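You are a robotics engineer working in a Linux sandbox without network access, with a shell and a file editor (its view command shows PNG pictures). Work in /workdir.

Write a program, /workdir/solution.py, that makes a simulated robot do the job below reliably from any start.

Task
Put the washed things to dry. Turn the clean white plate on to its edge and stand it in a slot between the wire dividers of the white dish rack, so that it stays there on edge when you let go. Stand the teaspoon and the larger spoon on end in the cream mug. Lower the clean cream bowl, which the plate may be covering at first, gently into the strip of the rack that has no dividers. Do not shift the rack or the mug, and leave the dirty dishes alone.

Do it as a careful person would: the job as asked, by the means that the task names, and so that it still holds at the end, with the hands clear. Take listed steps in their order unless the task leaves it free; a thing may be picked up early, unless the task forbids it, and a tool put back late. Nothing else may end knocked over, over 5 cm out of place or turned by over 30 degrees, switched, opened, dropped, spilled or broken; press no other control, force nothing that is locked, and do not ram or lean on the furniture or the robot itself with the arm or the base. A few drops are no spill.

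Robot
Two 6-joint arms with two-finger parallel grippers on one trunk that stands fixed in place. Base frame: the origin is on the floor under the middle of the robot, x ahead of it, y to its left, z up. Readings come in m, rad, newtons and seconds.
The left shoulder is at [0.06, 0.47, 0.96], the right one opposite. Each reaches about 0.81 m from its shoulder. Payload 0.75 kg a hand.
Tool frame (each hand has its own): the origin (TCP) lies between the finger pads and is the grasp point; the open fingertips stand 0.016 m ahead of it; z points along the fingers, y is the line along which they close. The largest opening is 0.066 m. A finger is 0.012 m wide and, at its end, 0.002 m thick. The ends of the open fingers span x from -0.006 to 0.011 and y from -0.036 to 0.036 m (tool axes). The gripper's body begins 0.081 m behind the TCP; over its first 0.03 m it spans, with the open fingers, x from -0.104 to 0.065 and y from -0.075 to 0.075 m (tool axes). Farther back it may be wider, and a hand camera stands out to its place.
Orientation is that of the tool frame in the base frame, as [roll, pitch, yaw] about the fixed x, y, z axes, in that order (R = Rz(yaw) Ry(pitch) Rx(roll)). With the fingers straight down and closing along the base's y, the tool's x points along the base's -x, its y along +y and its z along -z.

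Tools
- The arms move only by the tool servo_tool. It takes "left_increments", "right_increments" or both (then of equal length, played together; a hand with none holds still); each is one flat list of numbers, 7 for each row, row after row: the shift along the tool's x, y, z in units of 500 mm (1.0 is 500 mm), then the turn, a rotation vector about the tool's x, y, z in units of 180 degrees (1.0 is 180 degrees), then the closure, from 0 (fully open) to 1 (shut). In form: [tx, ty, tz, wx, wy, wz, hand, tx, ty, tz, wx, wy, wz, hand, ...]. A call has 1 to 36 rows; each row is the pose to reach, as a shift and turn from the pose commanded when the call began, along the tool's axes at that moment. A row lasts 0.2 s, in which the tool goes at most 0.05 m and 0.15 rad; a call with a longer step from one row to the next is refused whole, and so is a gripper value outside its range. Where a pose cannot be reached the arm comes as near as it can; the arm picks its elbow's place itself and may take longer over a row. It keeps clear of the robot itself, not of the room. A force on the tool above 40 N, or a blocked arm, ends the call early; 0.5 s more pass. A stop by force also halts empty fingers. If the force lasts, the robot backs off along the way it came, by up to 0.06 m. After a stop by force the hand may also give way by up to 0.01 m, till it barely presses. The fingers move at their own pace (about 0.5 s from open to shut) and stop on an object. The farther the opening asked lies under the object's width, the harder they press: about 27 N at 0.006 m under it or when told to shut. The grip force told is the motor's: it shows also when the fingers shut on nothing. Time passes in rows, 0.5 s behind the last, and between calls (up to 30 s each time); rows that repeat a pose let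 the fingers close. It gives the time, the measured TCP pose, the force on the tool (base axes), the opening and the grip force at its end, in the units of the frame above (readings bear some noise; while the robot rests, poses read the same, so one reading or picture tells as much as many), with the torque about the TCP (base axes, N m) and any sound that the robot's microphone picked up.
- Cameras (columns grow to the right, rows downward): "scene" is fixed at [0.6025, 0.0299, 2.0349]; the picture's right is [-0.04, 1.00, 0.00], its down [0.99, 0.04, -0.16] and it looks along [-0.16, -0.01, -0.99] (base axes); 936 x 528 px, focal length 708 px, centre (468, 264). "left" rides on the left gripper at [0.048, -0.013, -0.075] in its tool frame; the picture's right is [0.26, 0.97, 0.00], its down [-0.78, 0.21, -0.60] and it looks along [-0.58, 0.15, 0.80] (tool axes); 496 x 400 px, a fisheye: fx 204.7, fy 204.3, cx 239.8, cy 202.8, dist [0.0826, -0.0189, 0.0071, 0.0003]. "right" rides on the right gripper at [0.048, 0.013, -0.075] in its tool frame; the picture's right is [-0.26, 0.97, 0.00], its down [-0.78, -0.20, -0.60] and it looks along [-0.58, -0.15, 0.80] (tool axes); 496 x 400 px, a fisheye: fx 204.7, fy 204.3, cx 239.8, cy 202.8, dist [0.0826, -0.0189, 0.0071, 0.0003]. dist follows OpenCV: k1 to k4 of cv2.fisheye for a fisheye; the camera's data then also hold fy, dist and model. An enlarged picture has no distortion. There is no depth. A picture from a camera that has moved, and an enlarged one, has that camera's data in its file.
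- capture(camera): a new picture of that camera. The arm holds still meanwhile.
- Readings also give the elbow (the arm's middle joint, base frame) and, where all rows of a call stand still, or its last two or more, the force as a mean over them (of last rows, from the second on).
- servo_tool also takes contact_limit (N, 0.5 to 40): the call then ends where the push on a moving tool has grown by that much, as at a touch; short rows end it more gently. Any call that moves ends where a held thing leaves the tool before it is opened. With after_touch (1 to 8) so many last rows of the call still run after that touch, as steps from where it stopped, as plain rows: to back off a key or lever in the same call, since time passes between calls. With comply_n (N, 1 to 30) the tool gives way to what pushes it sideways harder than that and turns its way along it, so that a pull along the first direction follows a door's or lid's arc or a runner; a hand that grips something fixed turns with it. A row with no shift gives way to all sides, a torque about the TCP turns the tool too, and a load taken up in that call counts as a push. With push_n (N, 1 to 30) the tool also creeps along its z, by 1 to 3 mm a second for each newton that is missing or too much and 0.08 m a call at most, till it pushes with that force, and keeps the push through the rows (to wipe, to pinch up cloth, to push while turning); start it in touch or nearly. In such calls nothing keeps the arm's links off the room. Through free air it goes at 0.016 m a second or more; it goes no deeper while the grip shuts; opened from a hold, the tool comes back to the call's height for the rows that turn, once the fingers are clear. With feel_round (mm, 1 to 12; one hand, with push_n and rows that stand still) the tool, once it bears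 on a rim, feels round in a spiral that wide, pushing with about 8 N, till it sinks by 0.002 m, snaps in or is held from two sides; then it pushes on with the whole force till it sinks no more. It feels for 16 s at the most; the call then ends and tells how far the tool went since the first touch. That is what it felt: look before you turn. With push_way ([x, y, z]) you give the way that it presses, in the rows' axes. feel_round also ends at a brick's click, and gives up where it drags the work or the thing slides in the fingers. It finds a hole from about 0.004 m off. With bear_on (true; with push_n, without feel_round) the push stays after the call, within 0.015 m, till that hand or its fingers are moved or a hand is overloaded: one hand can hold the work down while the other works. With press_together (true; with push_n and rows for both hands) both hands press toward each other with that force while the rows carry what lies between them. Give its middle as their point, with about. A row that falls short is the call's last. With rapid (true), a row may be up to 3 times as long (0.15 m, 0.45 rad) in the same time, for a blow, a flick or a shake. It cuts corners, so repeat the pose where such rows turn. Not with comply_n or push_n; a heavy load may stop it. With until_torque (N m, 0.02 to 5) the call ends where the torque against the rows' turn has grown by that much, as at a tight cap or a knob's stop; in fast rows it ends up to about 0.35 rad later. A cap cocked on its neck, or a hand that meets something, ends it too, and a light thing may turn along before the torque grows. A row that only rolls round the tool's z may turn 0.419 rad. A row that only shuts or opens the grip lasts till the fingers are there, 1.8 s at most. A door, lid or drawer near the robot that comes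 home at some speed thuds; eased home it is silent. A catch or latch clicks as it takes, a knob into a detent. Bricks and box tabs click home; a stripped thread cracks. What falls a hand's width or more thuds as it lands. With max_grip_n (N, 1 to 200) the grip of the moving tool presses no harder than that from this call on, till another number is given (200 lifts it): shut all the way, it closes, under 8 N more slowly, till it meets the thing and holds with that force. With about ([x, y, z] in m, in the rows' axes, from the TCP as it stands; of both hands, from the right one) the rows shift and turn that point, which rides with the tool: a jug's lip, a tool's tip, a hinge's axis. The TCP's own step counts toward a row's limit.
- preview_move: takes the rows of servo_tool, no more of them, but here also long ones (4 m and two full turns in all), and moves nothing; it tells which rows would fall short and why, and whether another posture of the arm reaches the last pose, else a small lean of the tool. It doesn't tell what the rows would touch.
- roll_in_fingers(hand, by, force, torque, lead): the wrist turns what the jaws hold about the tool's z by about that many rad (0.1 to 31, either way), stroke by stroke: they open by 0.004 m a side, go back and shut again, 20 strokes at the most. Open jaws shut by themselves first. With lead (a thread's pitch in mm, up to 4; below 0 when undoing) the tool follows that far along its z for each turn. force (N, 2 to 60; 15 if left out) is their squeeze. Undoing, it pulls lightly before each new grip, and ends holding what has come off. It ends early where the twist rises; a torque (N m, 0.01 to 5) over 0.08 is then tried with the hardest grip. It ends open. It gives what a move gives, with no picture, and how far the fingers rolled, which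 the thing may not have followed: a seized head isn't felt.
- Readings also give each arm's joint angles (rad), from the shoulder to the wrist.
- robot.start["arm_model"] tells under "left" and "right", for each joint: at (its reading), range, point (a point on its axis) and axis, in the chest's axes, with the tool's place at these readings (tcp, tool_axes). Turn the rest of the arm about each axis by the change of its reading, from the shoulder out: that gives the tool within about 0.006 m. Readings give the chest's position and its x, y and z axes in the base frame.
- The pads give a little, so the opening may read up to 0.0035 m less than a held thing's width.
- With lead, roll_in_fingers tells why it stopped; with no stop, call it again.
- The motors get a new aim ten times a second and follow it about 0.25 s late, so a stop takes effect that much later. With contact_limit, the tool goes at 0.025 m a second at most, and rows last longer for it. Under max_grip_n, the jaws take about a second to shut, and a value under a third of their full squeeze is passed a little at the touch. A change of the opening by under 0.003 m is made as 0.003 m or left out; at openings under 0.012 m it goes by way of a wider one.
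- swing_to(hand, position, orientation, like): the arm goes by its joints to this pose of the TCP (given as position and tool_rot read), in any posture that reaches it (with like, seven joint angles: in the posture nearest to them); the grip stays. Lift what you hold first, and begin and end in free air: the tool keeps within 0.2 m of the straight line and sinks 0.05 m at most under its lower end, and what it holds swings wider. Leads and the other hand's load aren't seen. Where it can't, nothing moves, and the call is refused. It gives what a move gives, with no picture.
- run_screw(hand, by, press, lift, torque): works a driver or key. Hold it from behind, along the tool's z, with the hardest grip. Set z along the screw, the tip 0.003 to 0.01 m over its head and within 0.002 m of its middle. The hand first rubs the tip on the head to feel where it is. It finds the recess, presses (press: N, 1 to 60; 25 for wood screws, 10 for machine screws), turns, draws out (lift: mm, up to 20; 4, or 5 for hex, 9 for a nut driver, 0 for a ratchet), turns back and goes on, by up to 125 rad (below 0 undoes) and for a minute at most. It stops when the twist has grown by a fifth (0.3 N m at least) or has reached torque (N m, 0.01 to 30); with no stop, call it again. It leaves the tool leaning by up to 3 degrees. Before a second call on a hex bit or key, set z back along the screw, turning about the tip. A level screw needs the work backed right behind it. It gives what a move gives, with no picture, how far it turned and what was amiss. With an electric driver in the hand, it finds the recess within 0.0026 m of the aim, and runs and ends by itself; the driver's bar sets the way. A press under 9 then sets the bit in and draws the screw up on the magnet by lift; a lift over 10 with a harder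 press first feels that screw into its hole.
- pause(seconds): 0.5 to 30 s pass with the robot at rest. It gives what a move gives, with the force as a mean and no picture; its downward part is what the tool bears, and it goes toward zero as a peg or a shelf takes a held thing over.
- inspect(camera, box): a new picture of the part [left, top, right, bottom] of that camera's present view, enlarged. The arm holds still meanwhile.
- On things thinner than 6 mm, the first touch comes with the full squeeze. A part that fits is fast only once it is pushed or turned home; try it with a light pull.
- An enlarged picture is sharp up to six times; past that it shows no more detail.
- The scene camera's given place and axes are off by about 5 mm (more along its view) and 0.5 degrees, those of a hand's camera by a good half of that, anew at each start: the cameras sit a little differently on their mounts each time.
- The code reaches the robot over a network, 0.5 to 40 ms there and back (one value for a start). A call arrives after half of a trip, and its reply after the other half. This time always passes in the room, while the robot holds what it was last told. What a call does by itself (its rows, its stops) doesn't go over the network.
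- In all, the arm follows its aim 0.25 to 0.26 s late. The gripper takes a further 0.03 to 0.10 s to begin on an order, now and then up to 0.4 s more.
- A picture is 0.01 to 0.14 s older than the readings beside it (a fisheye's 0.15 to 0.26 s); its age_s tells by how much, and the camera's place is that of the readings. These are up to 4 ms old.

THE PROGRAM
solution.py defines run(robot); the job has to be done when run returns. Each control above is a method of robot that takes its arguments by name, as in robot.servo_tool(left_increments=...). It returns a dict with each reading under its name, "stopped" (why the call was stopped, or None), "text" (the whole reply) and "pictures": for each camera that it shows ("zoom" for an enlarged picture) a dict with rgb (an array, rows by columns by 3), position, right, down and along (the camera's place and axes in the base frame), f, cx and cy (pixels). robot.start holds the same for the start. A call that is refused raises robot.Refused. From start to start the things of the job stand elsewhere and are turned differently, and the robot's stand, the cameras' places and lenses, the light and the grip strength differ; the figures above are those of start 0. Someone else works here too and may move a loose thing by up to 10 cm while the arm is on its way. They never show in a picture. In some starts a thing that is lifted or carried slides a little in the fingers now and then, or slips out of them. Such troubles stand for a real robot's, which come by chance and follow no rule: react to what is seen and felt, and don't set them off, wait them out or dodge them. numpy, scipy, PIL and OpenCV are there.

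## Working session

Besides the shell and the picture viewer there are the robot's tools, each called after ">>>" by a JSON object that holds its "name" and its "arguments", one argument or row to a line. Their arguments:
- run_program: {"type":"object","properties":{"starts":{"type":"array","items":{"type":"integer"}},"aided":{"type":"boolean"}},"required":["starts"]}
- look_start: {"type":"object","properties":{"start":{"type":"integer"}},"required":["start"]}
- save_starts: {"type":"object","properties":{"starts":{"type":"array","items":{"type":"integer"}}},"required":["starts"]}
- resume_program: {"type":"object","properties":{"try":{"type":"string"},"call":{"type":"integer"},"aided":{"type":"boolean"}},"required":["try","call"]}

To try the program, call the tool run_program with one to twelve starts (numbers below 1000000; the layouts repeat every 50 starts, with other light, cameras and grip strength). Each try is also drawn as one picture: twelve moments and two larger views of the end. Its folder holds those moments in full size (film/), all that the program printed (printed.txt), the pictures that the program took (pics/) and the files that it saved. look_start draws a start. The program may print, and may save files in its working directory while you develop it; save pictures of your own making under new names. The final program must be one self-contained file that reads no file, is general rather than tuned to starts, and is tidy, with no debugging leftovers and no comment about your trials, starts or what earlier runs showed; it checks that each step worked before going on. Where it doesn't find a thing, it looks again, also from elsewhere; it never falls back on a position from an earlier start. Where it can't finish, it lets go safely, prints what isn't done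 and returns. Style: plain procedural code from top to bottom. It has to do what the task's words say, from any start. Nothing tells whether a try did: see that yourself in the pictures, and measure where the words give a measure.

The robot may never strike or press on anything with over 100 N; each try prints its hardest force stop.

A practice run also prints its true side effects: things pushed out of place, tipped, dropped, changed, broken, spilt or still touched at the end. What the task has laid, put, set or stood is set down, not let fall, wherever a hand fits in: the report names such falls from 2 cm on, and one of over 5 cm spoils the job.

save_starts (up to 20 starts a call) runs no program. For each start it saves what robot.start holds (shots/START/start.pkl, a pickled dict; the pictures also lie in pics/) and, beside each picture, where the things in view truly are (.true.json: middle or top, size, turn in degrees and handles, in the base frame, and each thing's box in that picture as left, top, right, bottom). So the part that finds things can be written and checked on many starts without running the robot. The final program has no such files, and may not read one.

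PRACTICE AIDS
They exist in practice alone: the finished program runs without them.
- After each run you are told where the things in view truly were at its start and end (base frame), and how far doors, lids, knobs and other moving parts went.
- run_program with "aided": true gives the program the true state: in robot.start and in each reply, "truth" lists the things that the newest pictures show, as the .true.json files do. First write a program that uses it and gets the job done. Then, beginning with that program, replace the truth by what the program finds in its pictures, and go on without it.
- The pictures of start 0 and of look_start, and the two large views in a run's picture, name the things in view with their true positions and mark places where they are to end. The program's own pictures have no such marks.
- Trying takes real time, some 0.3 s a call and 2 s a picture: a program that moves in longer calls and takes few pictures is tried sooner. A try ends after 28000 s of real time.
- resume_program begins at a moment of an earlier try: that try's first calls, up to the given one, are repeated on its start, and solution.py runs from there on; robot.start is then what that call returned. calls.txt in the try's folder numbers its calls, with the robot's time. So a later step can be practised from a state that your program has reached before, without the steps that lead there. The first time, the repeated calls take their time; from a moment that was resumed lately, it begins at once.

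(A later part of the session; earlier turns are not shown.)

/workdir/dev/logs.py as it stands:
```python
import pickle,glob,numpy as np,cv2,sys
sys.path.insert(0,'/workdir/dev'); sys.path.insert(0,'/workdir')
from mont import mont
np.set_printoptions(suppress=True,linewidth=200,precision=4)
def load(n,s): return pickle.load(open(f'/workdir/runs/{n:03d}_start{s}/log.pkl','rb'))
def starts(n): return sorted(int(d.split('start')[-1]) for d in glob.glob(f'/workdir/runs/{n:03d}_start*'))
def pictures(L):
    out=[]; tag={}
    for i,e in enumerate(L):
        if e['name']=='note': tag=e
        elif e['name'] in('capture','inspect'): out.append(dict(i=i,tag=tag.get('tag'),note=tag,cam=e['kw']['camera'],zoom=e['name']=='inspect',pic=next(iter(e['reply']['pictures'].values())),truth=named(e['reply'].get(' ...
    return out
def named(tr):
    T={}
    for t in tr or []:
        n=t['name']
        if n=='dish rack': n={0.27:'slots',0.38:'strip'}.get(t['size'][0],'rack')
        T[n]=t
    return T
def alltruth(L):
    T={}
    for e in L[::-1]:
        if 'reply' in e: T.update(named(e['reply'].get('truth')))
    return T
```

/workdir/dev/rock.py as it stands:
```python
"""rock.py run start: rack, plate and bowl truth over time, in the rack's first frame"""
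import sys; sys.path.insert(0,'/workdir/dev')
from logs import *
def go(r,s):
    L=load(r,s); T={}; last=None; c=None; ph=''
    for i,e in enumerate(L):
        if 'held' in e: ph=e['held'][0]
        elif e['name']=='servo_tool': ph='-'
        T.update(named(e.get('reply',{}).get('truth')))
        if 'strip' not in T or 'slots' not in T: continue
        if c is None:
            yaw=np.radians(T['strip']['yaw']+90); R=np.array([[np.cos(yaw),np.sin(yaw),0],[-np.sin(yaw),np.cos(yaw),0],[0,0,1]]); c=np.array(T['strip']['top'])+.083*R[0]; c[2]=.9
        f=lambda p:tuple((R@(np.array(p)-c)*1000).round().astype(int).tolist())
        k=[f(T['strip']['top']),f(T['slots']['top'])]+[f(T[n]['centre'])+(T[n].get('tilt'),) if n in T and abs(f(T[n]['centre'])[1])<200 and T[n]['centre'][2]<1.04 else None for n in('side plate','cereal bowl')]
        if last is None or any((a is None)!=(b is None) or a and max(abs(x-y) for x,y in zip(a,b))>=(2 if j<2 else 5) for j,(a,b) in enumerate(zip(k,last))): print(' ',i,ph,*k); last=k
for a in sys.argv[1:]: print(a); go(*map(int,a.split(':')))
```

>>> {"name": "run_program", "arguments": {
  "starts": [164,165,166,167,169,170,171,172,174,175,176,177],
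  "aided": true
}}

```text
start 164: the program ran to its end; ended at 839 s after 625 calls; force stops 0; side effects: none; picture: runs/050_start164/film.png
truly, at the start (base frame, m): side plate middle [0.46, 0.43, 0.972], turned -90.0 degrees; dish rack top [0.458, 0.12, 0.924], turned -93.0 degrees; teaspoon middle [0.37, -0.27, 0.907], turned -180.0 degrees; spoon middle [0.309, -0.295, 0.909], turned -180.0 degrees; dish rack top [0.325, 0.088, 0.924], turned -93.0 degrees; dish rack middle [0.408, 0.083, 0.963], turned -93.0 degrees; mug middle [0.501, -0.298, 0.947], turned -90.0 degrees; dish cloth middle [0.39, -0.697, 0.904], its own corners [[0.253, -0.58, 0.903], [0.267, -0.831, 0.904], [0.526, -0.817, 0.905], [0.509, -0.561, 0.903]], 100% lying open; front ring knob middle [0.613, -0.309, 0.913], turned to 0.0 degrees (shut 0.0, open 270.0)
truly, at the end (base frame, m): side plate middle [0.457, 0.198, 1.02], turned -10.0 degrees; dish rack top [0.458, 0.12, 0.924], turned -93.0 degrees; teaspoon middle [0.504, -0.258, 0.971], turned -103.0 degrees; drying mug top [0.501, -0.28, 0.907], turned -90.0 degrees; spoon middle [0.497, -0.254, 0.983], turned -78.0 degrees; cereal bowl middle [0.324, -0.033, 0.958], turned -146.0 degrees; dish rack top [0.325, 0.088, 0.924], turned -93.0 degrees; spray bottle trigger middle [0.364, 0.711, 1.125], turned to -0.0 degrees (shut 0.0, open 20.0); spray bottle middle [0.4, 0.705, 1.035], turned -10.0 degrees; mug middle [0.501, -0.298, 0.947], turned -90.0 degrees; front ring knob middle [0.613, -0.309, 0.913], turned to 0.0 degrees (shut 0.0, open 270.0)
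truly, parts that move: front ring knob turns from 0 (shut) to 270 (open) degrees: 0 at the start, 0 to 0 on the way, 0 at the end; spray bottle trigger turns from 0 (shut) to 20 (open) degrees: -0 at the start, -0 to -0 on the way, -0 at the end; kitchen scale tare button slides from 0 (shut) to 2 (open) mm: -0 at the start, -0 to -0 on the way, -0 at the end; back ring knob turns from 0 (shut) to 270 (open) degrees: 0 at the start, 0 to 0 on the way, 0 at the end; top drawer slides from 0 (shut) to 475 (open) mm: 0 at the start, 0 to 0 on the way, 0 at the end; kettle switch turns from 0 (shut) to 14 (open) degrees: 0 at the start, 0 to 0 on the way, 0 at the end; second drawer slides from 0 (shut) to 475 (open) mm: 0 at the start, 0 to 0 on the way, 0 at the end; kettle lid turns from 0 (shut) to 82 (open) degrees: -0 at the start, -0 to -0 on the way, -0 at the end

start 165: the program ran to its end; ended at 732 s after 566 calls; force stops 0; side effects: none; picture: runs/050_start165/film.png
truly, at the start (base frame, m): side plate middle [0.46, 0.38, 0.972], turned -90.0 degrees; dish rack top [0.448, 0.04, 0.924], turned -90.0 degrees; teaspoon middle [0.357, -0.255, 0.907], turned 8.0 degrees; drying mug top [0.478, -0.418, 0.907], turned -96.0 degrees; spoon middle [0.309, -0.345, 0.909], turned -180.0 degrees; cereal bowl middle [0.46, 0.38, 0.934], turned -90.0 degrees; dish rack top [0.317, 0.0, 0.924], turned -90.0 degrees; spray bottle trigger middle [0.364, 0.661, 1.125], turned to -0.0 degrees (shut 0.0, open 20.0); spray bottle middle [0.4, 0.655, 1.035], turned -10.0 degrees; mug middle [0.476, -0.436, 0.947], turned -96.0 degrees; kitchen scale tare button middle [0.299, 0.765, 0.919], slid to -0.0 (shut 0.0, open 0.002); dish cloth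 middle [0.39, -0.747, 0.904], its own corners [[0.253, -0.63, 0.903], [0.267, -0.881, 0.904], [0.526, -0.867, 0.905], [0.509, -0.611, 0.903]], 100% lying open; front ring knob middle [0.613, -0.359, 0.913], turned to 0.0 degrees (shut 0.0, open 270.0); kitchen scale middle [0.385, 0.82, 0.909], turned -90.0 degrees; kettle switch middle [0.596, 0.718, 0.938], turned to 0.0 degrees (shut 0.0, open 14.0)
truly, at the end (base frame, m): side plate middle [0.448, 0.116, 1.02], turned -8.0 degrees; dish rack top [0.448, 0.038, 0.924], turned -90.0 degrees; teaspoon middle [0.48, -0.403, 0.967], turned -151.0 degrees; drying mug top [0.476, -0.418, 0.907], turned -95.0 degrees; spoon middle [0.504, -0.424, 0.985], turned -171.0 degrees; cereal bowl middle [0.323, -0.055, 0.958], turned -178.0 degrees; dish rack top [0.317, -0.001, 0.924], turned -90.0 degrees; spray bottle trigger middle [0.364, 0.661, 1.125], turned to -0.0 degrees (shut 0.0, open 20.0); mug middle [0.475, -0.436, 0.947], turned -95.0 degrees; spray bottle middle [0.4, 0.655, 1.035], turned -10.0 degrees; front ring knob middle [0.613, -0.359, 0.913], turned to 0.0 degrees (shut 0.0, open 270.0); dishwasher program dial middle [0.263, -0.413, 0.782], turned to 0.0 degrees (shut 0.0, open 240.0)
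truly, parts that move: spray bottle trigger turns from 0 (shut) to 20 (open) degrees: -0 at the start, -0 to -0 on the way, -0 at the end; kitchen scale tare button slides from 0 (shut) to 2 (open) mm: -0 at the start, -0 to -0 on the way, -0 at the end; front ring knob turns from 0 (shut) to 270 (open) degrees: 0 at the start, 0 to 0 on the way, 0 at the end; kettle switch turns from 0 (shut) to 14 (open) degrees: 0 at the start, 0 to 0 on the way, 0 at the end; dishwasher program dial turns from 0 (shut) to 240 (open) degrees: 0 at the start, 0 to 0 on the way, 0 at the end; back ring knob turns from 0 (shut) to 270 (open) degrees: 0 at the start, 0 to 0 on the way, 0 at the end; top drawer slides from 0 (shut) to 475 (open) mm: 0 at the start, 0 to 0 on the way, 0 at the end; second drawer slides from 0 (shut) to 475 (open) mm: 0 at the start, 0 to 0 on the way, 0 at the end

start 166: the program ran to its end; ended at 834 s after 589 calls; force stops 0; side effects: cereal bowl was dropped, not set down; cereal bowl was let fall 5 cm into its place; picture: runs/050_start166/film.png
truly, at the start (base frame, m): side plate middle [0.46, 0.33, 0.972], turned -90.0 degrees; dish rack top [0.44, -0.021, 0.924], turned -89.0 degrees; teaspoon middle [0.359, -0.5, 0.907], turned 102.0 degrees; drying mug top [0.467, -0.399, 0.907], turned -12.0 degrees; spoon middle [0.309, -0.395, 0.909], turned -180.0 degrees; cereal bowl middle [0.46, 0.33, 0.934], turned -90.0 degrees; dish rack top [0.31, -0.064, 0.924], turned -89.0 degrees; spray bottle trigger middle [0.364, 0.611, 1.125], turned to -0.0 degrees (shut 0.0, open 20.0); spray bottle middle [0.4, 0.605, 1.035], turned -10.0 degrees; mug middle [0.485, -0.403, 0.947], turned -12.0 degrees; kitchen scale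 tare button middle [0.299, 0.715, 0.919], slid to -0.0 (shut 0.0, open 0.002); dishwasher program dial middle [0.263, -0.463, 0.782], turned to 0.0 degrees (shut 0.0, open 240.0); kitchen scale middle [0.385, 0.77, 0.909], turned -90.0 degrees; front ring knob middle [0.613, -0.409, 0.913], turned to 0.0 degrees (shut 0.0, open 270.0); kettle switch middle [0.596, 0.668, 0.938], turned to 0.0 degrees (shut 0.0, open 14.0); dish cloth middle [0.39, -0.797, 0.904], its own corners [[0.253, -0.68, 0.903], [0.267, -0.931, 0.904], [0.526, -0.917, 0.905], [0.509, -0.661, 0.903]], 100% lying open
truly, at the end (base frame, m): side plate middle [0.431, 0.085, 1.021], turned -9.0 degrees; dish rack top [0.441, -0.022, 0.924], turned -88.0 degrees; teaspoon middle [0.468, -0.376, 0.972], turned -100.0 degrees; drying mug top [0.467, -0.399, 0.907], turned -12.0 degrees; spoon middle [0.456, -0.373, 0.984], turned -78.0 degrees; cereal bowl middle [0.318, -0.066, 0.958], turned -174.0 degrees; dish rack top [0.312, -0.066, 0.924], turned -88.0 degrees; spray bottle trigger middle [0.364, 0.611, 1.125], turned to -0.0 degrees (shut 0.0, open 20.0); mug middle [0.484, -0.403, 0.947], turned -12.0 degrees; spray bottle middle [0.4, 0.605, 1.035], turned -10.0 degrees; front ring knob middle [0.613, -0.409, 0.913], turned to 0.0 degrees (shut 0.0, open 270.0); dishwasher program dial middle [0.263, -0.463, 0.782], turned to 0.0 degrees (shut 0.0, open 240.0)
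truly, parts that move: spray bottle trigger turns from 0 (shut) to 20 (open) degrees: -0 at the start, -0 to -0 on the way, -0 at the end; kitchen scale tare button slides from 0 (shut) to 2 (open) mm: -0 at the start, -0 to -0 on the way, -0 at the end; dishwasher program dial turns from 0 (shut) to 240 (open) degrees: 0 at the start, 0 to 0 on the way, 0 at the end; front ring knob turns from 0 (shut) to 270 (open) degrees: 0 at the start, 0 to 0 on the way, 0 at the end; kettle switch turns from 0 (shut) to 14 (open) degrees: 0 at the start, 0 to 0 on the way, 0 at the end; back ring knob turns from 0 (shut) to 270 (open) degrees: 0 at the start, 0 to 0 on the way, 0 at the end; top drawer slides from 0 (shut) to 475 (open) mm: 0 at the start, 0 to 0 on the way, 0 at the end; second drawer slides from 0 (shut) to 475 (open) mm: 0 at the start, 0 to 0 on the way, 0 at the end

start 167: the program ran to its end; ended at 748 s after 577 calls; force stops 0; side effects: none; picture: runs/050_start167/film.png
truly, at the start (base frame, m): side plate middle [0.46, 0.38, 0.972], turned -90.0 degrees; dish rack top [0.447, 0.032, 0.924], turned -90.0 degrees; teaspoon middle [0.37, -0.32, 0.907], turned -180.0 degrees; spoon middle [0.309, -0.345, 0.909], turned -180.0 degrees; cereal bowl middle [0.46, 0.38, 0.934], turned -90.0 degrees; dish rack top [0.316, -0.008, 0.924], turned -90.0 degrees; spray bottle middle [0.4, 0.655, 1.035], turned -10.0 degrees; mug middle [0.48, -0.318, 0.947], turned -90.0 degrees; kitchen scale tare button middle [0.299, 0.765, 0.919], slid to -0.0 (shut 0.0, open 0.002); dish cloth middle [0.39, -0.747, 0.904], its own corners [[0.253, -0.63, 0.903], [0.267, -0.881, 0.904], [0.526, -0.867, 0.905], [0.509, -0.611, 0.903]],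 100% lying open; front ring knob middle [0.613, -0.359, 0.913], turned to 0.0 degrees (shut 0.0, open 270.0); kitchen scale middle [0.385, 0.82, 0.909], turned -90.0 degrees; kettle switch middle [0.596, 0.718, 0.938], turned to 0.0 degrees (shut 0.0, open 14.0)
truly, at the end (base frame, m): side plate middle [0.444, 0.109, 1.021], turned -12.0 degrees; dish rack top [0.447, 0.032, 0.924], turned -90.0 degrees; teaspoon middle [0.48, -0.276, 0.972], turned -108.0 degrees; drying mug top [0.48, -0.3, 0.907], turned -90.0 degrees; spoon middle [0.463, -0.278, 0.984], turned -66.0 degrees; cereal bowl middle [0.322, -0.07, 0.958], turned -175.0 degrees; dish rack top [0.316, -0.008, 0.924], turned -90.0 degrees; spray bottle trigger middle [0.364, 0.661, 1.125], turned to -0.0 degrees (shut 0.0, open 20.0); spray bottle middle [0.4, 0.655, 1.035], turned -10.0 degrees; mug middle [0.48, -0.318, 0.947], turned -90.0 degrees; front ring knob middle [0.613, -0.359, 0.913], turned to 0.0 degrees (shut 0.0, open 270.0); dishwasher program dial middle [0.263, -0.413, 0.782], turned to 0.0 degrees (shut 0.0, open 240.0)
truly, parts that move: kitchen scale tare button slides from 0 (shut) to 2 (open) mm: -0 at the start, -0 to -0 on the way, -0 at the end; front ring knob turns from 0 (shut) to 270 (open) degrees: 0 at the start, 0 to 0 on the way, 0 at the end; kettle switch turns from 0 (shut) to 14 (open) degrees: 0 at the start, 0 to 0 on the way, 0 at the end; dishwasher program dial turns from 0 (shut) to 240 (open) degrees: 0 at the start, 0 to 0 on the way, 0 at the end; spray bottle trigger turns from 0 (shut) to 20 (open) degrees: -0 at the start, -0 to -0 on the way, -0 at the end; back ring knob turns from 0 (shut) to 270 (open) degrees: 0 at the start, 0 to 0 on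 the way, 0 at the end; top drawer slides from 0 (shut) to 475 (open) mm: 0 at the start, 0 to 0 on the way, 0 at the end; second drawer slides from 0 (shut) to 475 (open) mm: 0 at the start, 0 to 0 on the way, 0 at the end

start 169: the program ran to its end; ended at 706 s after 524 calls; force stops 0; side effects: none; picture: runs/050_start169/film.png
truly, at the start (base frame, m): side plate middle [0.46, 0.38, 0.972], turned -90.0 degrees; dish rack top [0.433, 0.057, 0.924], turned -96.0 degrees; teaspoon middle [0.356, -0.264, 0.907], turned 29.0 degrees; spoon middle [0.309, -0.345, 0.909], turned -180.0 degrees; dish rack top [0.298, 0.03, 0.924], turned -96.0 degrees; spray bottle trigger middle [0.364, 0.661, 1.125], turned to -0.0 degrees (shut 0.0, open 20.0); spray bottle middle [0.4, 0.655, 1.035], turned -10.0 degrees; mug middle [0.504, -0.317, 0.947], turned -99.0 degrees; kitchen scale tare button middle [0.299, 0.765, 0.919], slid to -0.0 (shut 0.0, open 0.002); dishwasher program dial middle [0.263, -0.413, 0.782], turned to 0.0 degrees (shut 0.0, open 240.0); dish cloth middle [0.39, -0.747, 0.904], its own corners [[0.253, -0.63, 0.903], [0.267, -0.881, 0.904], [0.526, -0.867, 0.905], [0.509, -0.611, 0.903]], 100% lying open; front ring knob middle [0.613, -0.359, 0.913], turned to 0.0 degrees (shut 0.0, open 270.0); kitchen scale middle [0.385, 0.82, 0.909], turned -90.0 degrees; kettle switch middle [0.596, 0.718, 0.938], turned to 0.0 degrees (shut 0.0, open 14.0)
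truly, at the end (base frame, m): side plate middle [0.424, 0.135, 1.02], turned -14.0 degrees; dish rack top [0.433, 0.056, 0.924], turned -96.0 degrees; teaspoon middle [0.518, -0.28, 0.971], turned -124.0 degrees; drying mug top [0.507, -0.299, 0.907], turned -99.0 degrees; spoon middle [0.483, -0.282, 0.985], turned -53.0 degrees; cereal bowl middle [0.292, -0.092, 0.958], turned -148.0 degrees; dish rack top [0.298, 0.03, 0.924], turned -96.0 degrees; spray bottle middle [0.4, 0.655, 1.035], turned -10.0 degrees; mug middle [0.504, -0.317, 0.947], turned -99.0 degrees
truly, parts that move: spray bottle trigger turns from 0 (shut) to 20 (open) degrees: -0 at the start, -0 to -0 on the way, -0 at the end; kitchen scale tare button slides from 0 (shut) to 2 (open) mm: -0 at the start, -0 to -0 on the way, -0 at the end; dishwasher program dial turns from 0 (shut) to 240 (open) degrees: 0 at the start, 0 to 0 on the way, 0 at the end; front ring knob turns from 0 (shut) to 270 (open) degrees: 0 at the start, 0 to 0 on the way, 0 at the end; kettle switch turns from 0 (shut) to 14 (open) degrees: 0 at the start, 0 to 0 on the way, 0 at the end; dishwasher power button slides from 0 (shut) to 2 (open) mm: -0 at the start, -0 to -0 on the way, -0 at the end; back ring knob turns from 0 (shut) to 270 (open) degrees: 0 at the start, 0 to 0 on the way, 0 at the end; top drawer slides from 0 (shut) to 475 (open) mm: 0 at the start, 0 to 0 on the way, 0 at the end

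start 170: the program ran to its end; ended at 617 s after 481 calls; force stops 0; side effects: none; picture: runs/050_start170/film.png
truly, at the start (base frame, m): side plate middle [0.51, 0.38, 0.972], turned -90.0 degrees; dish rack top [0.498, 0.04, 0.924], turned -90.0 degrees; teaspoon middle [0.415, -0.449, 0.907], turned -85.0 degrees; spoon middle [0.359, -0.345, 0.909], turned -180.0 degrees; cereal bowl middle [0.51, 0.38, 0.934], turned -90.0 degrees; dish rack top [0.367, 0.0, 0.924], turned -90.0 degrees; spray bottle trigger middle [0.414, 0.661, 1.125], turned to -0.0 degrees (shut 0.0, open 20.0); spray bottle middle [0.45, 0.655, 1.035], turned -10.0 degrees; mug middle [0.542, -0.391, 0.947], turned 91.0 degrees; kitchen scale tare button middle [0.349, 0.765, 0.919], slid to -0.0 (shut 0.0, open 0.002); dishwasher program dial middle [0.313, -0.413, 0.782], turned to 0.0 degrees (shut 0.0, open 240.0); dish cloth middle [0.44, -0.747, 0.904], its own corners [[0.303, -0.63, 0.903], [0.317, -0.881, 0.904], [0.576, -0.867, 0.905], [0.559, -0.611, 0.903]], 100% lying open; kitchen scale middle [0.435, 0.82, 0.909], turned -90.0 degrees
truly, at the end (base frame, m): side plate middle [0.502, 0.115, 1.02], turned -7.0 degrees; dish rack top [0.498, 0.038, 0.924], turned -90.0 degrees; teaspoon middle [0.552, -0.385, 0.973], turned -120.0 degrees; drying mug top [0.542, -0.409, 0.907], turned 91.0 degrees; spoon middle [0.569, -0.405, 0.983], turned -163.0 degrees; cereal bowl middle [0.373, -0.064, 0.958], turned 179.0 degrees; dish rack top [0.367, -0.002, 0.924], turned -90.0 degrees; spray bottle trigger middle [0.414, 0.661, 1.125], turned to -0.0 degrees (shut 0.0, open 20.0); mug middle [0.542, -0.391, 0.947], turned 91.0 degrees;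 spray bottle middle [0.45, 0.655, 1.035], turned -10.0 degrees; front ring knob middle [0.663, -0.359, 0.913], turned to 0.0 degrees (shut 0.0, open 270.0); cooker hood low fan button middle [0.654, -0.428, 1.562], slid to -0.0 (shut 0.0, open 0.002); cooker hood light button middle [0.654, -0.378, 1.562], slid to -0.0 (shut 0.0, open 0.002); cooker hood high fan button middle [0.654, -0.463, 1.562], slid to -0.0 (shut 0.0, open 0.002); dishwasher program dial middle [0.313, -0.413, 0.782], turned to 0.0 degrees (shut 0.0, open 240.0)
truly, parts that move: spray bottle trigger turns from 0 (shut) to 20 (open) degrees: -0 at the start, -0 to -0 on the way, -0 at the end; kitchen scale tare button slides from 0 (shut) to 2 (open) mm: -0 at the start, -0 to -0 on the way, -0 at the end; dishwasher program dial turns from 0 (shut) to 240 (open) degrees: 0 at the start, 0 to 0 on the way, 0 at the end; dishwasher power button slides from 0 (shut) to 2 (open) mm: -0 at the start, -0 to -0 on the way, -0 at the end; back ring knob turns from 0 (shut) to 270 (open) degrees: 0 at the start, 0 to 0 on the way, 0 at the end; front ring knob turns from 0 (shut) to 270 (open) degrees: 0 at the start, 0 to 0 on the way, 0 at the end; cooker hood low fan button slides from 0 (shut) to 2 (open) mm: -0 at the start, -0 to -0 on the way, -0 at the end; cooker hood high fan button slides from 0 (shut) to 2 (open) mm: -0 at the start, -0 to -0 on the way, -0 at the end

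start 171: the program ran to its end; ended at 760 s after 569 calls; force stops 0; side effects: none; picture: runs/050_start171/film.png
truly, at the start (base frame, m): side plate middle [0.46, 0.43, 0.972], turned -90.0 degrees; dish rack top [0.448, 0.09, 0.924], turned -90.0 degrees; teaspoon middle [0.374, -0.237, 0.907], turned -177.0 degrees; drying mug top [0.504, -0.271, 0.907], turned -86.0 degrees; spoon middle [0.309, -0.295, 0.909], turned -180.0 degrees; dish rack top [0.317, 0.05, 0.924], turned -90.0 degrees; dish rack middle [0.4, 0.05, 0.963], turned -90.0 degrees; dish cloth middle [0.39, -0.697, 0.904], its own corners [[0.253, -0.58, 0.903], [0.267, -0.831, 0.904], [0.526, -0.817, 0.905], [0.509, -0.561, 0.903]], 100% lying open; mug middle [0.505, -0.289, 0.947], turned -86.0 degrees; front ring knob middle [0.613, -0.309, 0.913], turned to 0.0 degrees (shut 0.0, open 270.0)
truly, at the end (base frame, m): side plate middle [0.442, 0.107, 1.02], turned -8.0 degrees; dish rack top [0.448, 0.09, 0.924], turned -90.0 degrees; teaspoon middle [0.498, -0.254, 0.97], turned -88.0 degrees; drying mug top [0.504, -0.271, 0.907], turned -86.0 degrees; spoon middle [0.513, -0.244, 0.984], turned -90.0 degrees; cereal bowl middle [0.323, -0.077, 0.958], turned -173.0 degrees; dish rack top [0.317, 0.05, 0.924], turned -90.0 degrees; spray bottle middle [0.4, 0.705, 1.035], turned -10.0 degrees; mug middle [0.505, -0.289, 0.947], turned -86.0 degrees; front ring knob middle [0.613, -0.309, 0.913], turned to 0.0 degrees (shut 0.0, open 270.0); dishwasher program dial middle [0.263, -0.363, 0.782], turned to 0.0 degrees (shut 0.0, open 240.0)
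truly, parts that move: front ring knob turns from 0 (shut) to 270 (open) degrees: 0 at the start, 0 to 0 on the way, 0 at the end; dishwasher program dial turns from 0 (shut) to 240 (open) degrees: 0 at the start, 0 to 0 on the way, 0 at the end; spray bottle trigger turns from 0 (shut) to 20 (open) degrees: -0 at the start, -0 to -0 on the way, -0 at the end; back ring knob turns from 0 (shut) to 270 (open) degrees: 0 at the start, 0 to 0 on the way, 0 at the end; kitchen scale tare button slides from 0 (shut) to 2 (open) mm: -0 at the start, -0 to -0 on the way, -0 at the end; top drawer slides from 0 (shut) to 475 (open) mm: 0 at the start, 0 to 0 on the way, 0 at the end; second drawer slides from 0 (shut) to 475 (open) mm: 0 at the start, 0 to 0 on the way, 0 at the end; kettle switch turns from 0 (shut) to 14 (open) degrees: 0 at the start, 0 to 0 on the way, 0 at the end

start 172: the program ran to its end; ended at 1222 s after 755 calls; force stops 1, the hardest at 45 N; side effects: none; picture: runs/050_start172/film.png
truly, at the start (base frame, m): side plate middle [0.46, 0.43, 0.972], turned -90.0 degrees; dish rack top [0.448, 0.09, 0.924], turned -90.0 degrees; teaspoon middle [0.344, -0.192, 0.907], turned 178.0 degrees; drying mug top [0.5, -0.372, 0.907], turned 114.0 degrees; spoon middle [0.309, -0.295, 0.909], turned -180.0 degrees; dish rack top [0.317, 0.05, 0.924], turned -90.0 degrees; mug middle [0.493, -0.356, 0.947], turned 114.0 degrees; dish cloth middle [0.39, -0.697, 0.904], its own corners [[0.253, -0.58, 0.903], [0.267, -0.831, 0.904], [0.526, -0.817, 0.905], [0.509, -0.561, 0.903]], 100% lying open; dish rack middle [0.4, 0.05, 0.963], turned -90.0 degrees; front ring knob middle [0.613, -0.309, 0.913], turned to 0.0 degrees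 (shut 0.0, open 270.0); spray bottle trigger middle [0.364, 0.711, 1.125], turned to -0.0 degrees (shut 0.0, open 20.0)
truly, at the end (base frame, m): side plate middle [0.44, 0.107, 1.02], turned -8.0 degrees; dish rack top [0.448, 0.089, 0.924], turned -90.0 degrees; teaspoon middle [0.572, -0.261, 0.909], turned 31.0 degrees; drying mug top [0.5, -0.372, 0.907], turned 114.0 degrees; spoon middle [0.523, -0.358, 0.983], turned -146.0 degrees; cereal bowl middle [0.324, -0.075, 0.958], turned -171.0 degrees; dish rack top [0.317, 0.049, 0.924], turned -90.0 degrees; spray bottle trigger middle [0.364, 0.711, 1.125], turned to -0.0 degrees (shut 0.0, open 20.0); mug middle [0.493, -0.356, 0.947], turned 114.0 degrees; spray bottle middle [0.4, 0.705, 1.035], turned -10.0 degrees; front ring knob middle [0.613, -0.309, 0.913], turned to 0.0 degrees (shut 0.0, open 270.0); cooker hood low fan button middle [0.604, -0.379, 1.562], slid to -0.0 (shut 0.0, open 0.002); cooker hood light button middle [0.604, -0.329, 1.562], slid to -0.0 (shut 0.0, open 0.002); cooker hood high fan button middle [0.604, -0.414, 1.562], slid to -0.0 (shut 0.0, open 0.002)
truly, parts that move: front ring knob turns from 0 (shut) to 270 (open) degrees: 0 at the start, 0 to 0 on the way, 0 at the end; spray bottle trigger turns from 0 (shut) to 20 (open) degrees: -0 at the start, -0 to -0 on the way, -0 at the end; back ring knob turns from 0 (shut) to 270 (open) degrees: 0 at the start, 0 to 0 on the way, 0 at the end; cooker hood light button slides from 0 (shut) to 2 (open) mm: -0 at the start, -0 to -0 on the way, -0 at the end; cooker hood low fan button slides from 0 (shut) to 2 (open) mm: -0 at the start, -0 to -0 on the way, -0 at the end; cooker hood high fan button slides from 0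 (shut) to 2 (open) mm: -0 at the start, -0 to -0 on the way, -0 at the end; kitchen scale tare button slides from 0 (shut) to 2 (open) mm: -0 at the start, -0 to -0 on the way, -0 at the end; dishwasher program dial turns from 0 (shut) to 240 (open) degrees: 0 at the start, 0 to 0 on the way, 0 at the end

start 174: the program ran to its end; ended at 691 s after 510 calls; force stops 0; side effects: none; picture: runs/050_start174/film.png
truly, at the start (base frame, m): side plate middle [0.46, 0.38, 0.972], turned -90.0 degrees; dish rack top [0.448, 0.04, 0.924], turned -90.0 degrees; teaspoon middle [0.344, -0.46, 0.907], turned -148.0 degrees; drying mug top [0.513, -0.364, 0.907], turned -176.0 degrees; spoon middle [0.309, -0.345, 0.909], turned -180.0 degrees; cereal bowl middle [0.46, 0.38, 0.934], turned -90.0 degrees; dish rack top [0.317, 0.0, 0.924], turned -90.0 degrees; spray bottle trigger middle [0.364, 0.661, 1.125], turned to -0.0 degrees (shut 0.0, open 20.0); spray bottle middle [0.4, 0.655, 1.035], turned -10.0 degrees; mug middle [0.495, -0.365, 0.948], turned -176.0 degrees; kitchen scale tare button middle [0.299, 0.765, 0.919], slid to -0.0 (shut 0.0, open 0.002); dish cloth middle [0.39, -0.747, 0.904], its own corners [[0.253, -0.63, 0.903], [0.267, -0.881, 0.904], [0.526, -0.867, 0.905], [0.509, -0.611, 0.903]], 100% lying open; front ring knob middle [0.613, -0.359, 0.913], turned to 0.0 degrees (shut 0.0, open 270.0); kitchen scale middle [0.385, 0.82, 0.909], turned -90.0 degrees; kettle switch middle [0.596, 0.718, 0.938], turned to 0.0 degrees (shut 0.0, open 14.0)
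truly, at the end (base frame, m): side plate middle [0.451, 0.113, 1.02], turned -8.0 degrees; dish rack top [0.448, 0.035, 0.924], turned -90.0 degrees; teaspoon middle [0.515, -0.343, 0.971], turned -105.0 degrees; drying mug top [0.513, -0.364, 0.907], turned -176.0 degrees; spoon middle [0.533, -0.344, 0.984], turned -118.0 degrees; cereal bowl middle [0.323, -0.06, 0.958], turned -156.0 degrees; dish rack top [0.316, -0.004, 0.924], turned -90.0 degrees; spray bottle trigger middle [0.364, 0.661, 1.125], turned to -0.0 degrees (shut 0.0, open 20.0); spray bottle middle [0.4, 0.655, 1.035], turned -10.0 degrees; mug middle [0.495, -0.365, 0.947], turned -176.0 degrees; front ring knob middle [0.613, -0.359, 0.913], turned to 0.0 degrees (shut 0.0, open 270.0)
truly, parts that move: spray bottle trigger turns from 0 (shut) to 20 (open) degrees: -0 at the start, -0 to -0 on the way, -0 at the end; kitchen scale tare button slides from 0 (shut) to 2 (open) mm: -0 at the start, -0 to -0 on the way, -0 at the end; front ring knob turns from 0 (shut) to 270 (open) degrees: 0 at the start, 0 to 0 on the way, 0 at the end; kettle switch turns from 0 (shut) to 14 (open) degrees: 0 at the start, 0 to 0 on the way, 0 at the end; dishwasher program dial turns from 0 (shut) to 240 (open) degrees: 0 at the start, 0 to 0 on the way, 0 at the end; back ring knob turns from 0 (shut) to 270 (open) degrees: 0 at the start, 0 to 0 on the way, 0 at the end; top drawer slides from 0 (shut) to 475 (open) mm: 0 at the start, 0 to 0 on the way, 0 at the end; second drawer slides from 0 (shut) to 475 (open) mm: 0 at the start, 0 to 0 on the way, 0 at the end

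start 175: the program ran to its end; ended at 801 s after 591 calls; force stops 0; side effects: none; picture: runs/050_start175/film.png
truly, at the start (base frame, m): side plate middle [0.46, 0.38, 0.972], turned -90.0 degrees; dish rack top [0.346, -0.027, 0.919], turned 84.0 degrees; teaspoon middle [0.37, -0.32, 0.907], turned -180.0 degrees; drying mug top [0.48, -0.3, 0.907], turned -90.0 degrees; spoon middle [0.309, -0.345, 0.909], turned -180.0 degrees; dish rack top [0.481, -0.001, 0.93], turned 84.0 degrees; spray bottle middle [0.4, 0.655, 1.035], turned -10.0 degrees; mug middle [0.48, -0.318, 0.947], turned -90.0 degrees; kitchen scale tare button middle [0.299, 0.765, 0.919], slid to -0.0 (shut 0.0, open 0.002); dish cloth middle [0.39, -0.747, 0.904], its own corners [[0.253, -0.63, 0.903], [0.267, -0.881, 0.904], [0.526, -0.867, 0.905], [0.509, -0.611, 0.903]], 100% lying open; front ring knob middle [0.613, -0.359, 0.913], turned to 0.0 degrees (shut 0.0, open 270.0); kitchen scale middle [0.385, 0.82, 0.909], turned -90.0 degrees; kettle switch middle [0.596, 0.718, 0.938], turned to 0.0 degrees (shut 0.0, open 14.0)
truly, at the end (base frame, m): side plate middle [0.385, -0.027, 1.023], turned -6.0 degrees; dish rack top [0.348, -0.026, 0.924], turned 84.0 degrees; teaspoon middle [0.489, -0.283, 0.97], turned -99.0 degrees; spoon middle [0.468, -0.275, 0.984], turned -78.0 degrees; cereal bowl middle [0.489, 0.121, 0.958], turned -105.0 degrees; dish rack top [0.483, 0.0, 0.924], turned 84.0 degrees; mug middle [0.48, -0.318, 0.947], turned -90.0 degrees; spray bottle middle [0.4, 0.655, 1.035], turned -10.0 degrees; front ring knob middle [0.613, -0.359, 0.913], turned to 0.0 degrees (shut 0.0, open 270.0); back ring knob middle [0.613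, -0.239, 0.913], turned to 0.0 degrees (shut 0.0, open 270.0)
truly, parts that move: kitchen scale tare button slides from 0 (shut) to 2 (open) mm: -0 at the start, -0 to -0 on the way, -0 at the end; front ring knob turns from 0 (shut) to 270 (open) degrees: 0 at the start, 0 to 0 on the way, 0 at the end; kettle switch turns from 0 (shut) to 14 (open) degrees: 0 at the start, 0 to 0 on the way, 0 at the end; dishwasher program dial turns from 0 (shut) to 240 (open) degrees: 0 at the start, 0 to 0 on the way, 0 at the end; spray bottle trigger turns from 0 (shut) to 20 (open) degrees: -0 at the start, -0 to -0 on the way, -0 at the end; back ring knob turns from 0 (shut) to 270 (open) degrees: 0 at the start, 0 to 0 on the way, 0 at the end; top drawer slides from 0 (shut) to 475 (open) mm: 0 at the start, 0 to 0 on the way, 0 at the end; second drawer slides from 0 (shut) to 475 (open) mm: 0 at the start, 0 to 0 on the way, 0 at the end

start 176: the program ran to its end; ended at 843 s after 617 calls; force stops 0; side effects: none; picture: runs/050_start176/film.png
truly, at the start (base frame, m): side plate middle [0.46, 0.38, 0.972], turned -90.0 degrees; dish rack top [0.448, 0.04, 0.924], turned -90.0 degrees; teaspoon middle [0.408, -0.446, 0.907], turned -139.0 degrees; drying mug top [0.502, -0.32, 0.907], turned 88.0 degrees; spoon middle [0.309, -0.345, 0.909], turned -180.0 degrees; cereal bowl middle [0.46, 0.38, 0.934], turned -90.0 degrees; dish rack top [0.317, 0.0, 0.924], turned -90.0 degrees; spray bottle trigger middle [0.364, 0.661, 1.125], turned to -0.0 degrees (shut 0.0, open 20.0); spray bottle middle [0.4, 0.655, 1.035], turned -10.0 degrees; mug middle [0.503, -0.302, 0.947], turned 88.0 degrees; kitchen scale tare button middle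 [0.299, 0.765, 0.919], slid to -0.0 (shut 0.0, open 0.002); dishwasher program dial middle [0.263, -0.413, 0.782], turned to 0.0 degrees (shut 0.0, open 240.0); dish cloth middle [0.39, -0.747, 0.904], its own corners [[0.253, -0.63, 0.903], [0.267, -0.881, 0.904], [0.526, -0.867, 0.905], [0.509, -0.611, 0.903]], 100% lying open; dishwasher power button middle [0.272, -0.355, 0.776], slid to -0.0 (shut 0.0, open 0.002); front ring knob middle [0.613, -0.359, 0.913], turned to 0.0 degrees (shut 0.0, open 270.0); kitchen scale middle [0.385, 0.82, 0.909], turned -90.0 degrees
truly, at the end (base frame, m): side plate middle [0.446, 0.086, 1.02], turned -8.0 degrees; dish rack top [0.448, 0.039, 0.924], turned -90.0 degrees; teaspoon middle [0.499, -0.306, 0.966], turned -125.0 degrees; drying mug top [0.502, -0.32, 0.907], turned 88.0 degrees; spoon middle [0.533, -0.313, 0.987], turned -144.0 degrees; cereal bowl middle [0.323, -0.033, 0.958], turned -174.0 degrees; dish rack top [0.317, -0.001, 0.924], turned -90.0 degrees; spray bottle trigger middle [0.364, 0.661, 1.125], turned to -0.0 degrees (shut 0.0, open 20.0); spray bottle middle [0.4, 0.655, 1.035], turned -10.0 degrees; mug middle [0.503, -0.302, 0.947], turned 88.0 degrees; cooker hood low fan button middle [0.604, -0.428, 1.562], slid to -0.0 (shut 0.0, open 0.002); front ring knob middle [0.613, -0.359, 0.913], turned to 0.0 degrees (shut 0.0, open 270.0); cooker hood light button middle [0.604, -0.378, 1.562], slid to -0.0 (shut 0.0, open 0.002); cooker hood high fan button middle [0.604, -0.463, 1.562], slid to -0.0 (shut 0.0, open 0.002)
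truly, parts that move: spray bottle trigger turns from 0 (shut) to 20 (open) degrees: -0 at the start, -0 to -0 on the way, -0 at the end; kitchen scale tare button slides from 0 (shut) to 2 (open) mm: -0 at the start, -0 to -0 on the way, -0 at the end; dishwasher program dial turns from 0 (shut) to 240 (open) degrees: 0 at the start, 0 to 0 on the way, 0 at the end; dishwasher power button slides from 0 (shut) to 2 (open) mm: -0 at the start, -0 to -0 on the way, -0 at the end; front ring knob turns from 0 (shut) to 270 (open) degrees: 0 at the start, 0 to 0 on the way, 0 at the end; back ring knob turns from 0 (shut) to 270 (open) degrees: 0 at the start, 0 to 0 on the way, 0 at the end; cooker hood low fan button slides from 0 (shut) to 2 (open) mm: -0 at the start, -0 to -0 on the way, -0 at the end; cooker hood light button slides from 0 (shut) to 2 (open) mm: -0 at the start, -0 to -0 on the way, -0 at the end

start 177: the program ran to its end; ended at 713 s after 543 calls; force stops 0; side effects: none; picture: runs/050_start177/film.png
truly, at the start (base frame, m): side plate middle [0.46, 0.38, 0.972], turned -90.0 degrees; dish rack top [0.333, -0.06, 0.924], turned 96.0 degrees; teaspoon middle [0.35, -0.417, 0.907], turned 13.0 degrees; drying mug top [0.501, -0.425, 0.907], turned 92.0 degrees; spoon middle [0.309, -0.345, 0.909], turned -180.0 degrees; cereal bowl middle [0.46, 0.38, 0.934], turned -90.0 degrees; dish rack top [0.46, -0.006, 0.924], turned 96.0 degrees; spray bottle trigger middle [0.364, 0.661, 1.125], turned to -0.0 degrees (shut 0.0, open 20.0); spray bottle middle [0.4, 0.655, 1.035], turned -10.0 degrees; mug middle [0.5, -0.407, 0.947], turned 92.0 degrees; kitchen scale tare button middle [0.299, 0.765, 0.919],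 slid to -0.0 (shut 0.0, open 0.002); dish cloth middle [0.39, -0.747, 0.904], its own corners [[0.253, -0.63, 0.903], [0.267, -0.881, 0.904], [0.526, -0.867, 0.905], [0.509, -0.611, 0.903]], 100% lying open; front ring knob middle [0.613, -0.359, 0.913], turned to 0.0 degrees (shut 0.0, open 270.0); kitchen scale middle [0.385, 0.82, 0.909], turned -90.0 degrees; kettle switch middle [0.596, 0.718, 0.938], turned to 0.0 degrees (shut 0.0, open 14.0)
truly, at the end (base frame, m): side plate middle [0.319, -0.052, 1.021], turned 11.0 degrees; dish rack top [0.332, -0.059, 0.923], turned 96.0 degrees; teaspoon middle [0.519, -0.409, 0.973], turned -134.0 degrees; drying mug top [0.501, -0.425, 0.907], turned 93.0 degrees; spoon middle [0.526, -0.413, 0.983], turned -168.0 degrees; cereal bowl middle [0.437, 0.115, 0.957], turned -149.0 degrees; dish rack top [0.458, -0.005, 0.93], turned 96.0 degrees; spray bottle trigger middle [0.364, 0.661, 1.125], turned to -0.0 degrees (shut 0.0, open 20.0); mug middle [0.5, -0.407, 0.947], turned 93.0 degrees; spray bottle middle [0.4, 0.655, 1.035], turned -10.0 degrees; dishwasher program dial middle [0.263, -0.413, 0.782], turned to 0.0 degrees (shut 0.0, open 240.0)
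truly, parts that move: spray bottle trigger turns from 0 (shut) to 20 (open) degrees: -0 at the start, -0 to -0 on the way, -0 at the end; kitchen scale tare button slides from 0 (shut) to 2 (open) mm: -0 at the start, -0 to -0 on the way, -0 at the end; front ring knob turns from 0 (shut) to 270 (open) degrees: 0 at the start, 0 to 0 on the way, 0 at the end; kettle switch turns from 0 (shut) to 14 (open) degrees: 0 at the start, 0 to 0 on the way, 0 at the end; dishwasher program dial turns from 0 (shut) to 240 (open) degrees: 0 at the start, 0 to 0 on the way, 0 at the end; back ring knob turns from 0 (shut) to 270 (open) degrees: 0 at the start, 0 to 0 on the way, 0 at the end; top drawer slides from 0 (shut) to 475 (open) mm: 0 at the start, 0 to 0 on the way, 0 at the end; second drawer slides from 0 (shut) to 475 (open) mm: 0 at the start, 0 to 0 on the way, 0 at the end
```

```bash
cd /workdir; python3 dev/res.py 50 | cut -c1-260; tail -32 runs/050_start166/out.txt | cut -c1-170; python3 dev/rock.py 50:166 | tail -8
```

```text
164 pl 43,116 z120 t81 | bo -77,-120 z58 t0 | tea r22 z71 sp r26 z83 | rack 0 mug 0 | plate did not go right down ; teaspoon has been moved
165 pl 47,117 z120 t81 | bo -77,-54 z58 t0 | tea r15 z67 sp r28 z85 | rack 1 mug 1 | 
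166 pl 41,146 z120 t81 | bo -77,0 z58 t0 | tea r23 z72 sp r28 z84 | rack 2 mug 1 | bowl is not to be seen ; SLIP
167 pl 44,117 z120 t81 | bo -77,-62 z58 t0 | tea r23 z72 sp r27 z84 | rack 0 mug 0 | 
169 pl 31,117 z120 t81 | bo -76,-121 z58 t0 | tea r22 z71 sp r29 z85 | rack 0 mug 0 | spoon has been moved
170 pl 51,117 z120 t81 | bo -77,-62 z58 t0 | tea r25 z73 sp r26 z83 | rack 2 mug 0 | 
171 pl 41,56 z120 t81 | bo -77,-127 z58 t0 | tea r17 z70 sp r28 z84 | rack 0 mug 0 | 
172 pl 39,57 z120 t81 | bo -76,-124 z58 t0 | tea r132 z9 sp r26 z83 | rack 1 mug 0 | right arm fell short ; right arm stopped in row 1 (right hand ; SLIP ; teaspoon is not to be seen ; teaspoon is not to be seen ; teaspoon has been moved ; teaspoon is not to b
174 pl 51,117 z120 t81 | bo -76,-55 z58 t0 | tea r20 z71 sp r28 z84 | rack 4 mug 1 | bowl has been moved
175 pl 11,37 z122 t90 | bo -76,-120 z58 t0 | tea r19 z70 sp r27 z84 | rack 6 mug 0 | teaspoon has been moved
176 pl 45,87 z120 t81 | bo -77,-32 z58 t0 | tea r14 z66 sp r31 z87 | rack 1 mug 0 | fingers did not get a good hold of spo ; SLIP
177 pl 60,32 z120 t93 | bo -74,-121 z57 t5 | tea r24 z73 sp r27 z83 | rack 6 mug 0 | fingers did not get a good hold of tea
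564 rack 0.49 [ 0.401 -0.082  0.9  ] [0. 0.]
568   glance l watch 0.59 6mm 0.6deg
572   glance r watch 0.44 1mm 0.4deg
576 NOT IN PLACE bowl 0.58 err [ 0  4 -4] true [0.33, -0.09, 0.968] 20
584 rack 0.51 [ 0.404 -0.08   0.9  ] [0. 0.]
588   glance l watch 0.64 2mm 0.5deg
592   glance r watch 0.44 3mm 0.7deg
596 NOT IN PLACE bowl 0.60 err [ 0  5 -3] true [0.33, -0.09, 0.968] 20
601   glance l find 0.45 4mm 0.5deg
607   glance l find 0.32
613   glance l find 0.35
615  recognise bowl 3 best 0.00 other 0.24 NONE askew 0.25
618   glance l find 0.50 4mm 0.6deg
624   glance l find 0.35
626  recognise bowl 5 best 0.00 other 0.53 NONE askew 0.19
629   glance l find 0.22
634   glance l find 0.46 5mm 0.5deg
636  recognise bowl 7 best 0.00 other 0.53 NONE askew 0.16
Trouble: the bowl is not to be seen
636 choose 0.018 [-0.05  0.29 -0.03  0.   -0.52  3.66 -1.17  0.    0.    0.  ]
640   glance l pick 0.58 5mm 0.5deg
640  sight bowl 0.52 True [-0. -3. -0.] 0deg err [ 0  1 -3]
644  sight bowl 0.56 True [ 3. -1. -4.] 0deg err [ 3  0 -7]
653  short pick [ 1.  0. -1.] w 0.036
666 choose 0.014 [ 3.84 -1.17  0.    0.    0.  ]
Trouble: the left arm stopped in row 5 (left hand): the held thing left the tool; the commanded pose is now the measured one
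674 rack 0.52 [ 0.398 -0.087  0.9  ] [0. 0.]
678   glance l watch 0.59 10mm 0.8deg
682   glance r watch 0.50 8mm 0.3deg
686 IN PLACE bowl 0.59 err [ 1  6 -2] true [0.318, -0.066, 0.958] 0
All four things are put to dry.
cpu 162 calls 691
  546 - (-83, 0, 24) (48, 41, 24) (41, 148, 121, 81) (-64, -25, 68, 21)
  657 bowl (-82, -1, 24) (49, 41, 24) (41, 147, 121, 81) (-61, -29, 73, 21)
  659 bowl (-81, -2, 24) (49, 40, 24) (41, 147, 121, 81) (-59, -29, 82, 21)
  661 bowl (-81, -2, 24) (49, 40, 24) (41, 147, 121, 81) (-56, -26, 87, 21)
  663 bowl (-81, -2, 24) (49, 40, 24) (41, 147, 121, 81) (-55, -27, 99, 21)
  664 bowl (-81, -2, 24) (49, 40, 24) (41, 147, 121, 81) (-55, -27, 109, 21)
  665 bowl (-81, -2, 24) (49, 40, 24) (41, 147, 121, 81) (-59, 19, 120, 55)
  666 bowl (-81, -2, 24) (49, 40, 24) (41, 147, 121, 81) (-75, -2, 58, 0)
```

```bash
cd /workdir && grep -v glance runs/050_start172/out.txt | sed -n 12,80p | cut -c1-160
```

```text
129 rack 0.77 [0.412 0.054 0.9  ] [0. 0.]
139 IN PLACE plate 0.34 err [ 1  4 -6] true [0.44, 0.107, 1.02] 81
158  recognise mug 3 best 0.71 other 0.36 [ 0.51  -0.368  0.9  ] tilt 0 err [1 2 1]
158  recognise spoon 3 best 0.50 other 0.38 [ 0.319 -0.288  0.9  ] tilt 0 err [2 1 0]
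158  recognise teaspoon 3 best 0.50 other 0.44 [ 0.353 -0.186  0.9  ] tilt 0 err [-1  1  0]
158 choose 0.034 [-0.01 -0.48  0.43 -0.18 -0.85  0.22  1.86  0.78  0.01  0.  ]
158 choose 0.028 [ 0.01 -0.46  0.08 -0.    0.09  0.07 -0.21 -2.  ]
162  sight teaspoon 0.34 True [ 2. -3.  0.] 1deg err [ 1 -2  0]
166  sight teaspoon 0.29 True [-2.  2.  0.] 1deg err [-1  0  0]
190  short pick [-0.  1. -2.] w 0.021
Trouble: the right arm fell short
255  recognise mug 3 best 0.72 other 0.37 [ 0.509 -0.369  0.9  ] tilt 0 err [-1  1  1]
255  recognise spoon 3 best 0.50 other 0.33 [ 0.321 -0.289  0.9  ] tilt 0 err [3 1 0]
255  recognise teaspoon 3 best 0.56 other 0.46 [ 0.403 -0.388  0.9  ] tilt 0 err [-1  1  0]
255 choose 0.002 [-0.03  0.    0.07 -0.   -0.39  0.21  1.7   0.01  0.    0.  ]
259  sight teaspoon 0.35 True [ 3.  3. -0.] 1deg err [2 3 0]
263  sight teaspoon 0.42 True [-7. -0. -0.] 0deg err [54 -9  0]
Trouble: the right arm stopped in row 1 (right hand): the force on the tool passed its limit at 45 N (the readings are from after the stop); the commanded pose 
304  recognise mug 3 best 0.69 other 0.33 [ 0.509 -0.369  0.9  ] tilt 0 err [0 0 0]
304  recognise spoon 3 best 0.49 other 0.37 [ 0.322 -0.288  0.9  ] tilt 0 err [4 1 0]
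304  recognise teaspoon 3 best 0.59 other 0.44 [ 0.342 -0.381  0.9  ] tilt 0 err [-1 -4  0]
304 choose 0.002 [-0.03 -0.    0.05 -0.   -0.67  0.21  1.75 -0.01  0.    0.  ]
308  sight teaspoon 0.34 True [-5. -5. -0.] 3deg err [-6 -9  0]
312  sight teaspoon 0.32 True [2. 7. 0.] 0deg err [-5 -3  0]
332  short pick [-0. -0. -3.] w 0.021
345  sight mug 0.66 True [-1.  1.  0.] 0deg err [-1  1  0]
345 choose 0.001 [0.21 1.25 0.02 0.   0.  ]
Trouble: the right arm stopped in row 3 (right hand): the held thing left the tool; the commanded pose is now the measured one
374  aslarge 0.19
374 NOT IN PLACE teaspoon 0.18 err [ -92 -116   66] true [0.572, -0.261, 0.909] 13
392  recognise mug 3 best 0.71 other 0.31 [ 0.51  -0.368  0.9  ] tilt 0 err [0 2 1]
392  recognise spoon 3 best 0.52 other 0.35 [ 0.322 -0.292  0.9  ] tilt 0 err [ 4 -3  0]
392  recognise teaspoon 3 best 0.00 other 0.45 NONE
403  recognise mug 5 best 0.71 other 0.41 [ 0.51  -0.368  0.9  ] tilt 0 err [0 2 0]
403  recognise spoon 5 best 0.52 other 0.35 [ 0.321 -0.292  0.9  ] tilt 0 err [ 3 -3  0]
403  recognise teaspoon 5 best 0.00 other 0.47 NONE
414  recognise mug 7 best 0.74 other 0.41 [ 0.508 -0.371  0.9  ] tilt 0 err [-1 -1  1]
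414  recognise spoon 7 best 0.52 other 0.39 [ 0.321 -0.292  0.9  ] tilt 0 err [ 3 -3  0]
414  recognise teaspoon 7 best 0.00 other 0.47 NONE
Trouble: the teaspoon is not to be seen
430  aslarge 0.19
430 NOT IN PLACE teaspoon 0.17 err [ -92 -116   66] true [0.572, -0.261, 0.909] 13
448  recognise mug 3 best 0.72 other 0.33 [ 0.507 -0.368  0.9  ] tilt 0 err [-3  1  0]
448  recognise spoon 3 best 0.51 other 0.36 [ 0.324 -0.291  0.9  ] tilt 0 err [ 6 -1  0]
448  recognise teaspoon 3 best 0.00 other 0.44 NONE
459  recognise mug 5 best 0.72 other 0.43 [ 0.506 -0.368  0.9  ] tilt 0 err [-3  1  1]
459  recognise spoon 5 best 0.53 other 0.40 [ 0.319 -0.291  0.9  ] tilt 0 err [ 1 -2  0]
459  recognise teaspoon 5 best 0.00 other 0.46 NONE
470  recognise mug 7 best 0.77 other 0.43 [ 0.508 -0.37   0.9  ] tilt 0 err [-1  0  1]
470  recognise spoon 7 best 0.53 other 0.40 [ 0.319 -0.291  0.9  ] tilt 0 err [ 1 -2  0]
470  recognise teaspoon 7 best 0.00 other 0.46 NONE
Trouble: the teaspoon is not to be seen
485  aslarge 0.21
485 NOT IN PLACE teaspoon 0.23 err [ -92 -116   66] true [0.572, -0.261, 0.909] 13
503  recognise mug 3 best 0.72 other 0.32 [ 0.508 -0.37   0.9  ] tilt 0 err [-1  0  1]
503  recognise spoon 3 best 0.51 other 0.36 [ 0.323 -0.287  0.9  ] tilt 0 err [5 2 0]
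503  recognise teaspoon 3 best 0.00 other 0.47 NONE
514  recognise mug 5 best 0.72 other 0.42 [ 0.508 -0.37   0.9  ] tilt 0 err [-1  0  0]
514  recognise spoon 5 best 0.52 other 0.38 [ 0.321 -0.291  0.9  ] tilt 0 err [ 3 -1  0]
514  recognise teaspoon 5 best 0.00 other 0.46 NONE
525  recognise mug 7 best 0.73 other 0.42 [ 0.508 -0.371  0.9  ] tilt 0 err [-1 -2  1]
525  recognise spoon 7 best 0.52 other 0.40 [ 0.321 -0.291  0.9  ] tilt 0 err [ 3 -1  0]
525  recognise teaspoon 7 best 0.39 other 0.46 [ 0.548 -0.59   0.9  ] tilt 0 err [ -30 -333   -2]
525 choose 0.003 [-0.03 -0.   -0.06  0.   -0.97  0.28  1.18  0.02  0.    0.  ]
529  sight teaspoon 0.37 True [ 8. 17. -0.] 7deg err [ -22 -315   -2]
529 choose 0.001 [-0.03 -0.01  0.04  0.   -0.63  0.22  1.92 -0.    0.    0.  ]
532  sight teaspoon 0.39 True [ 0. -9. -0.] 0deg err [ -22 -325   -2]
536  sight teaspoon 0.20 False [0. 0. 0.] 0deg err [ -22 -325   -2]
Trouble: the teaspoon has been moved
```

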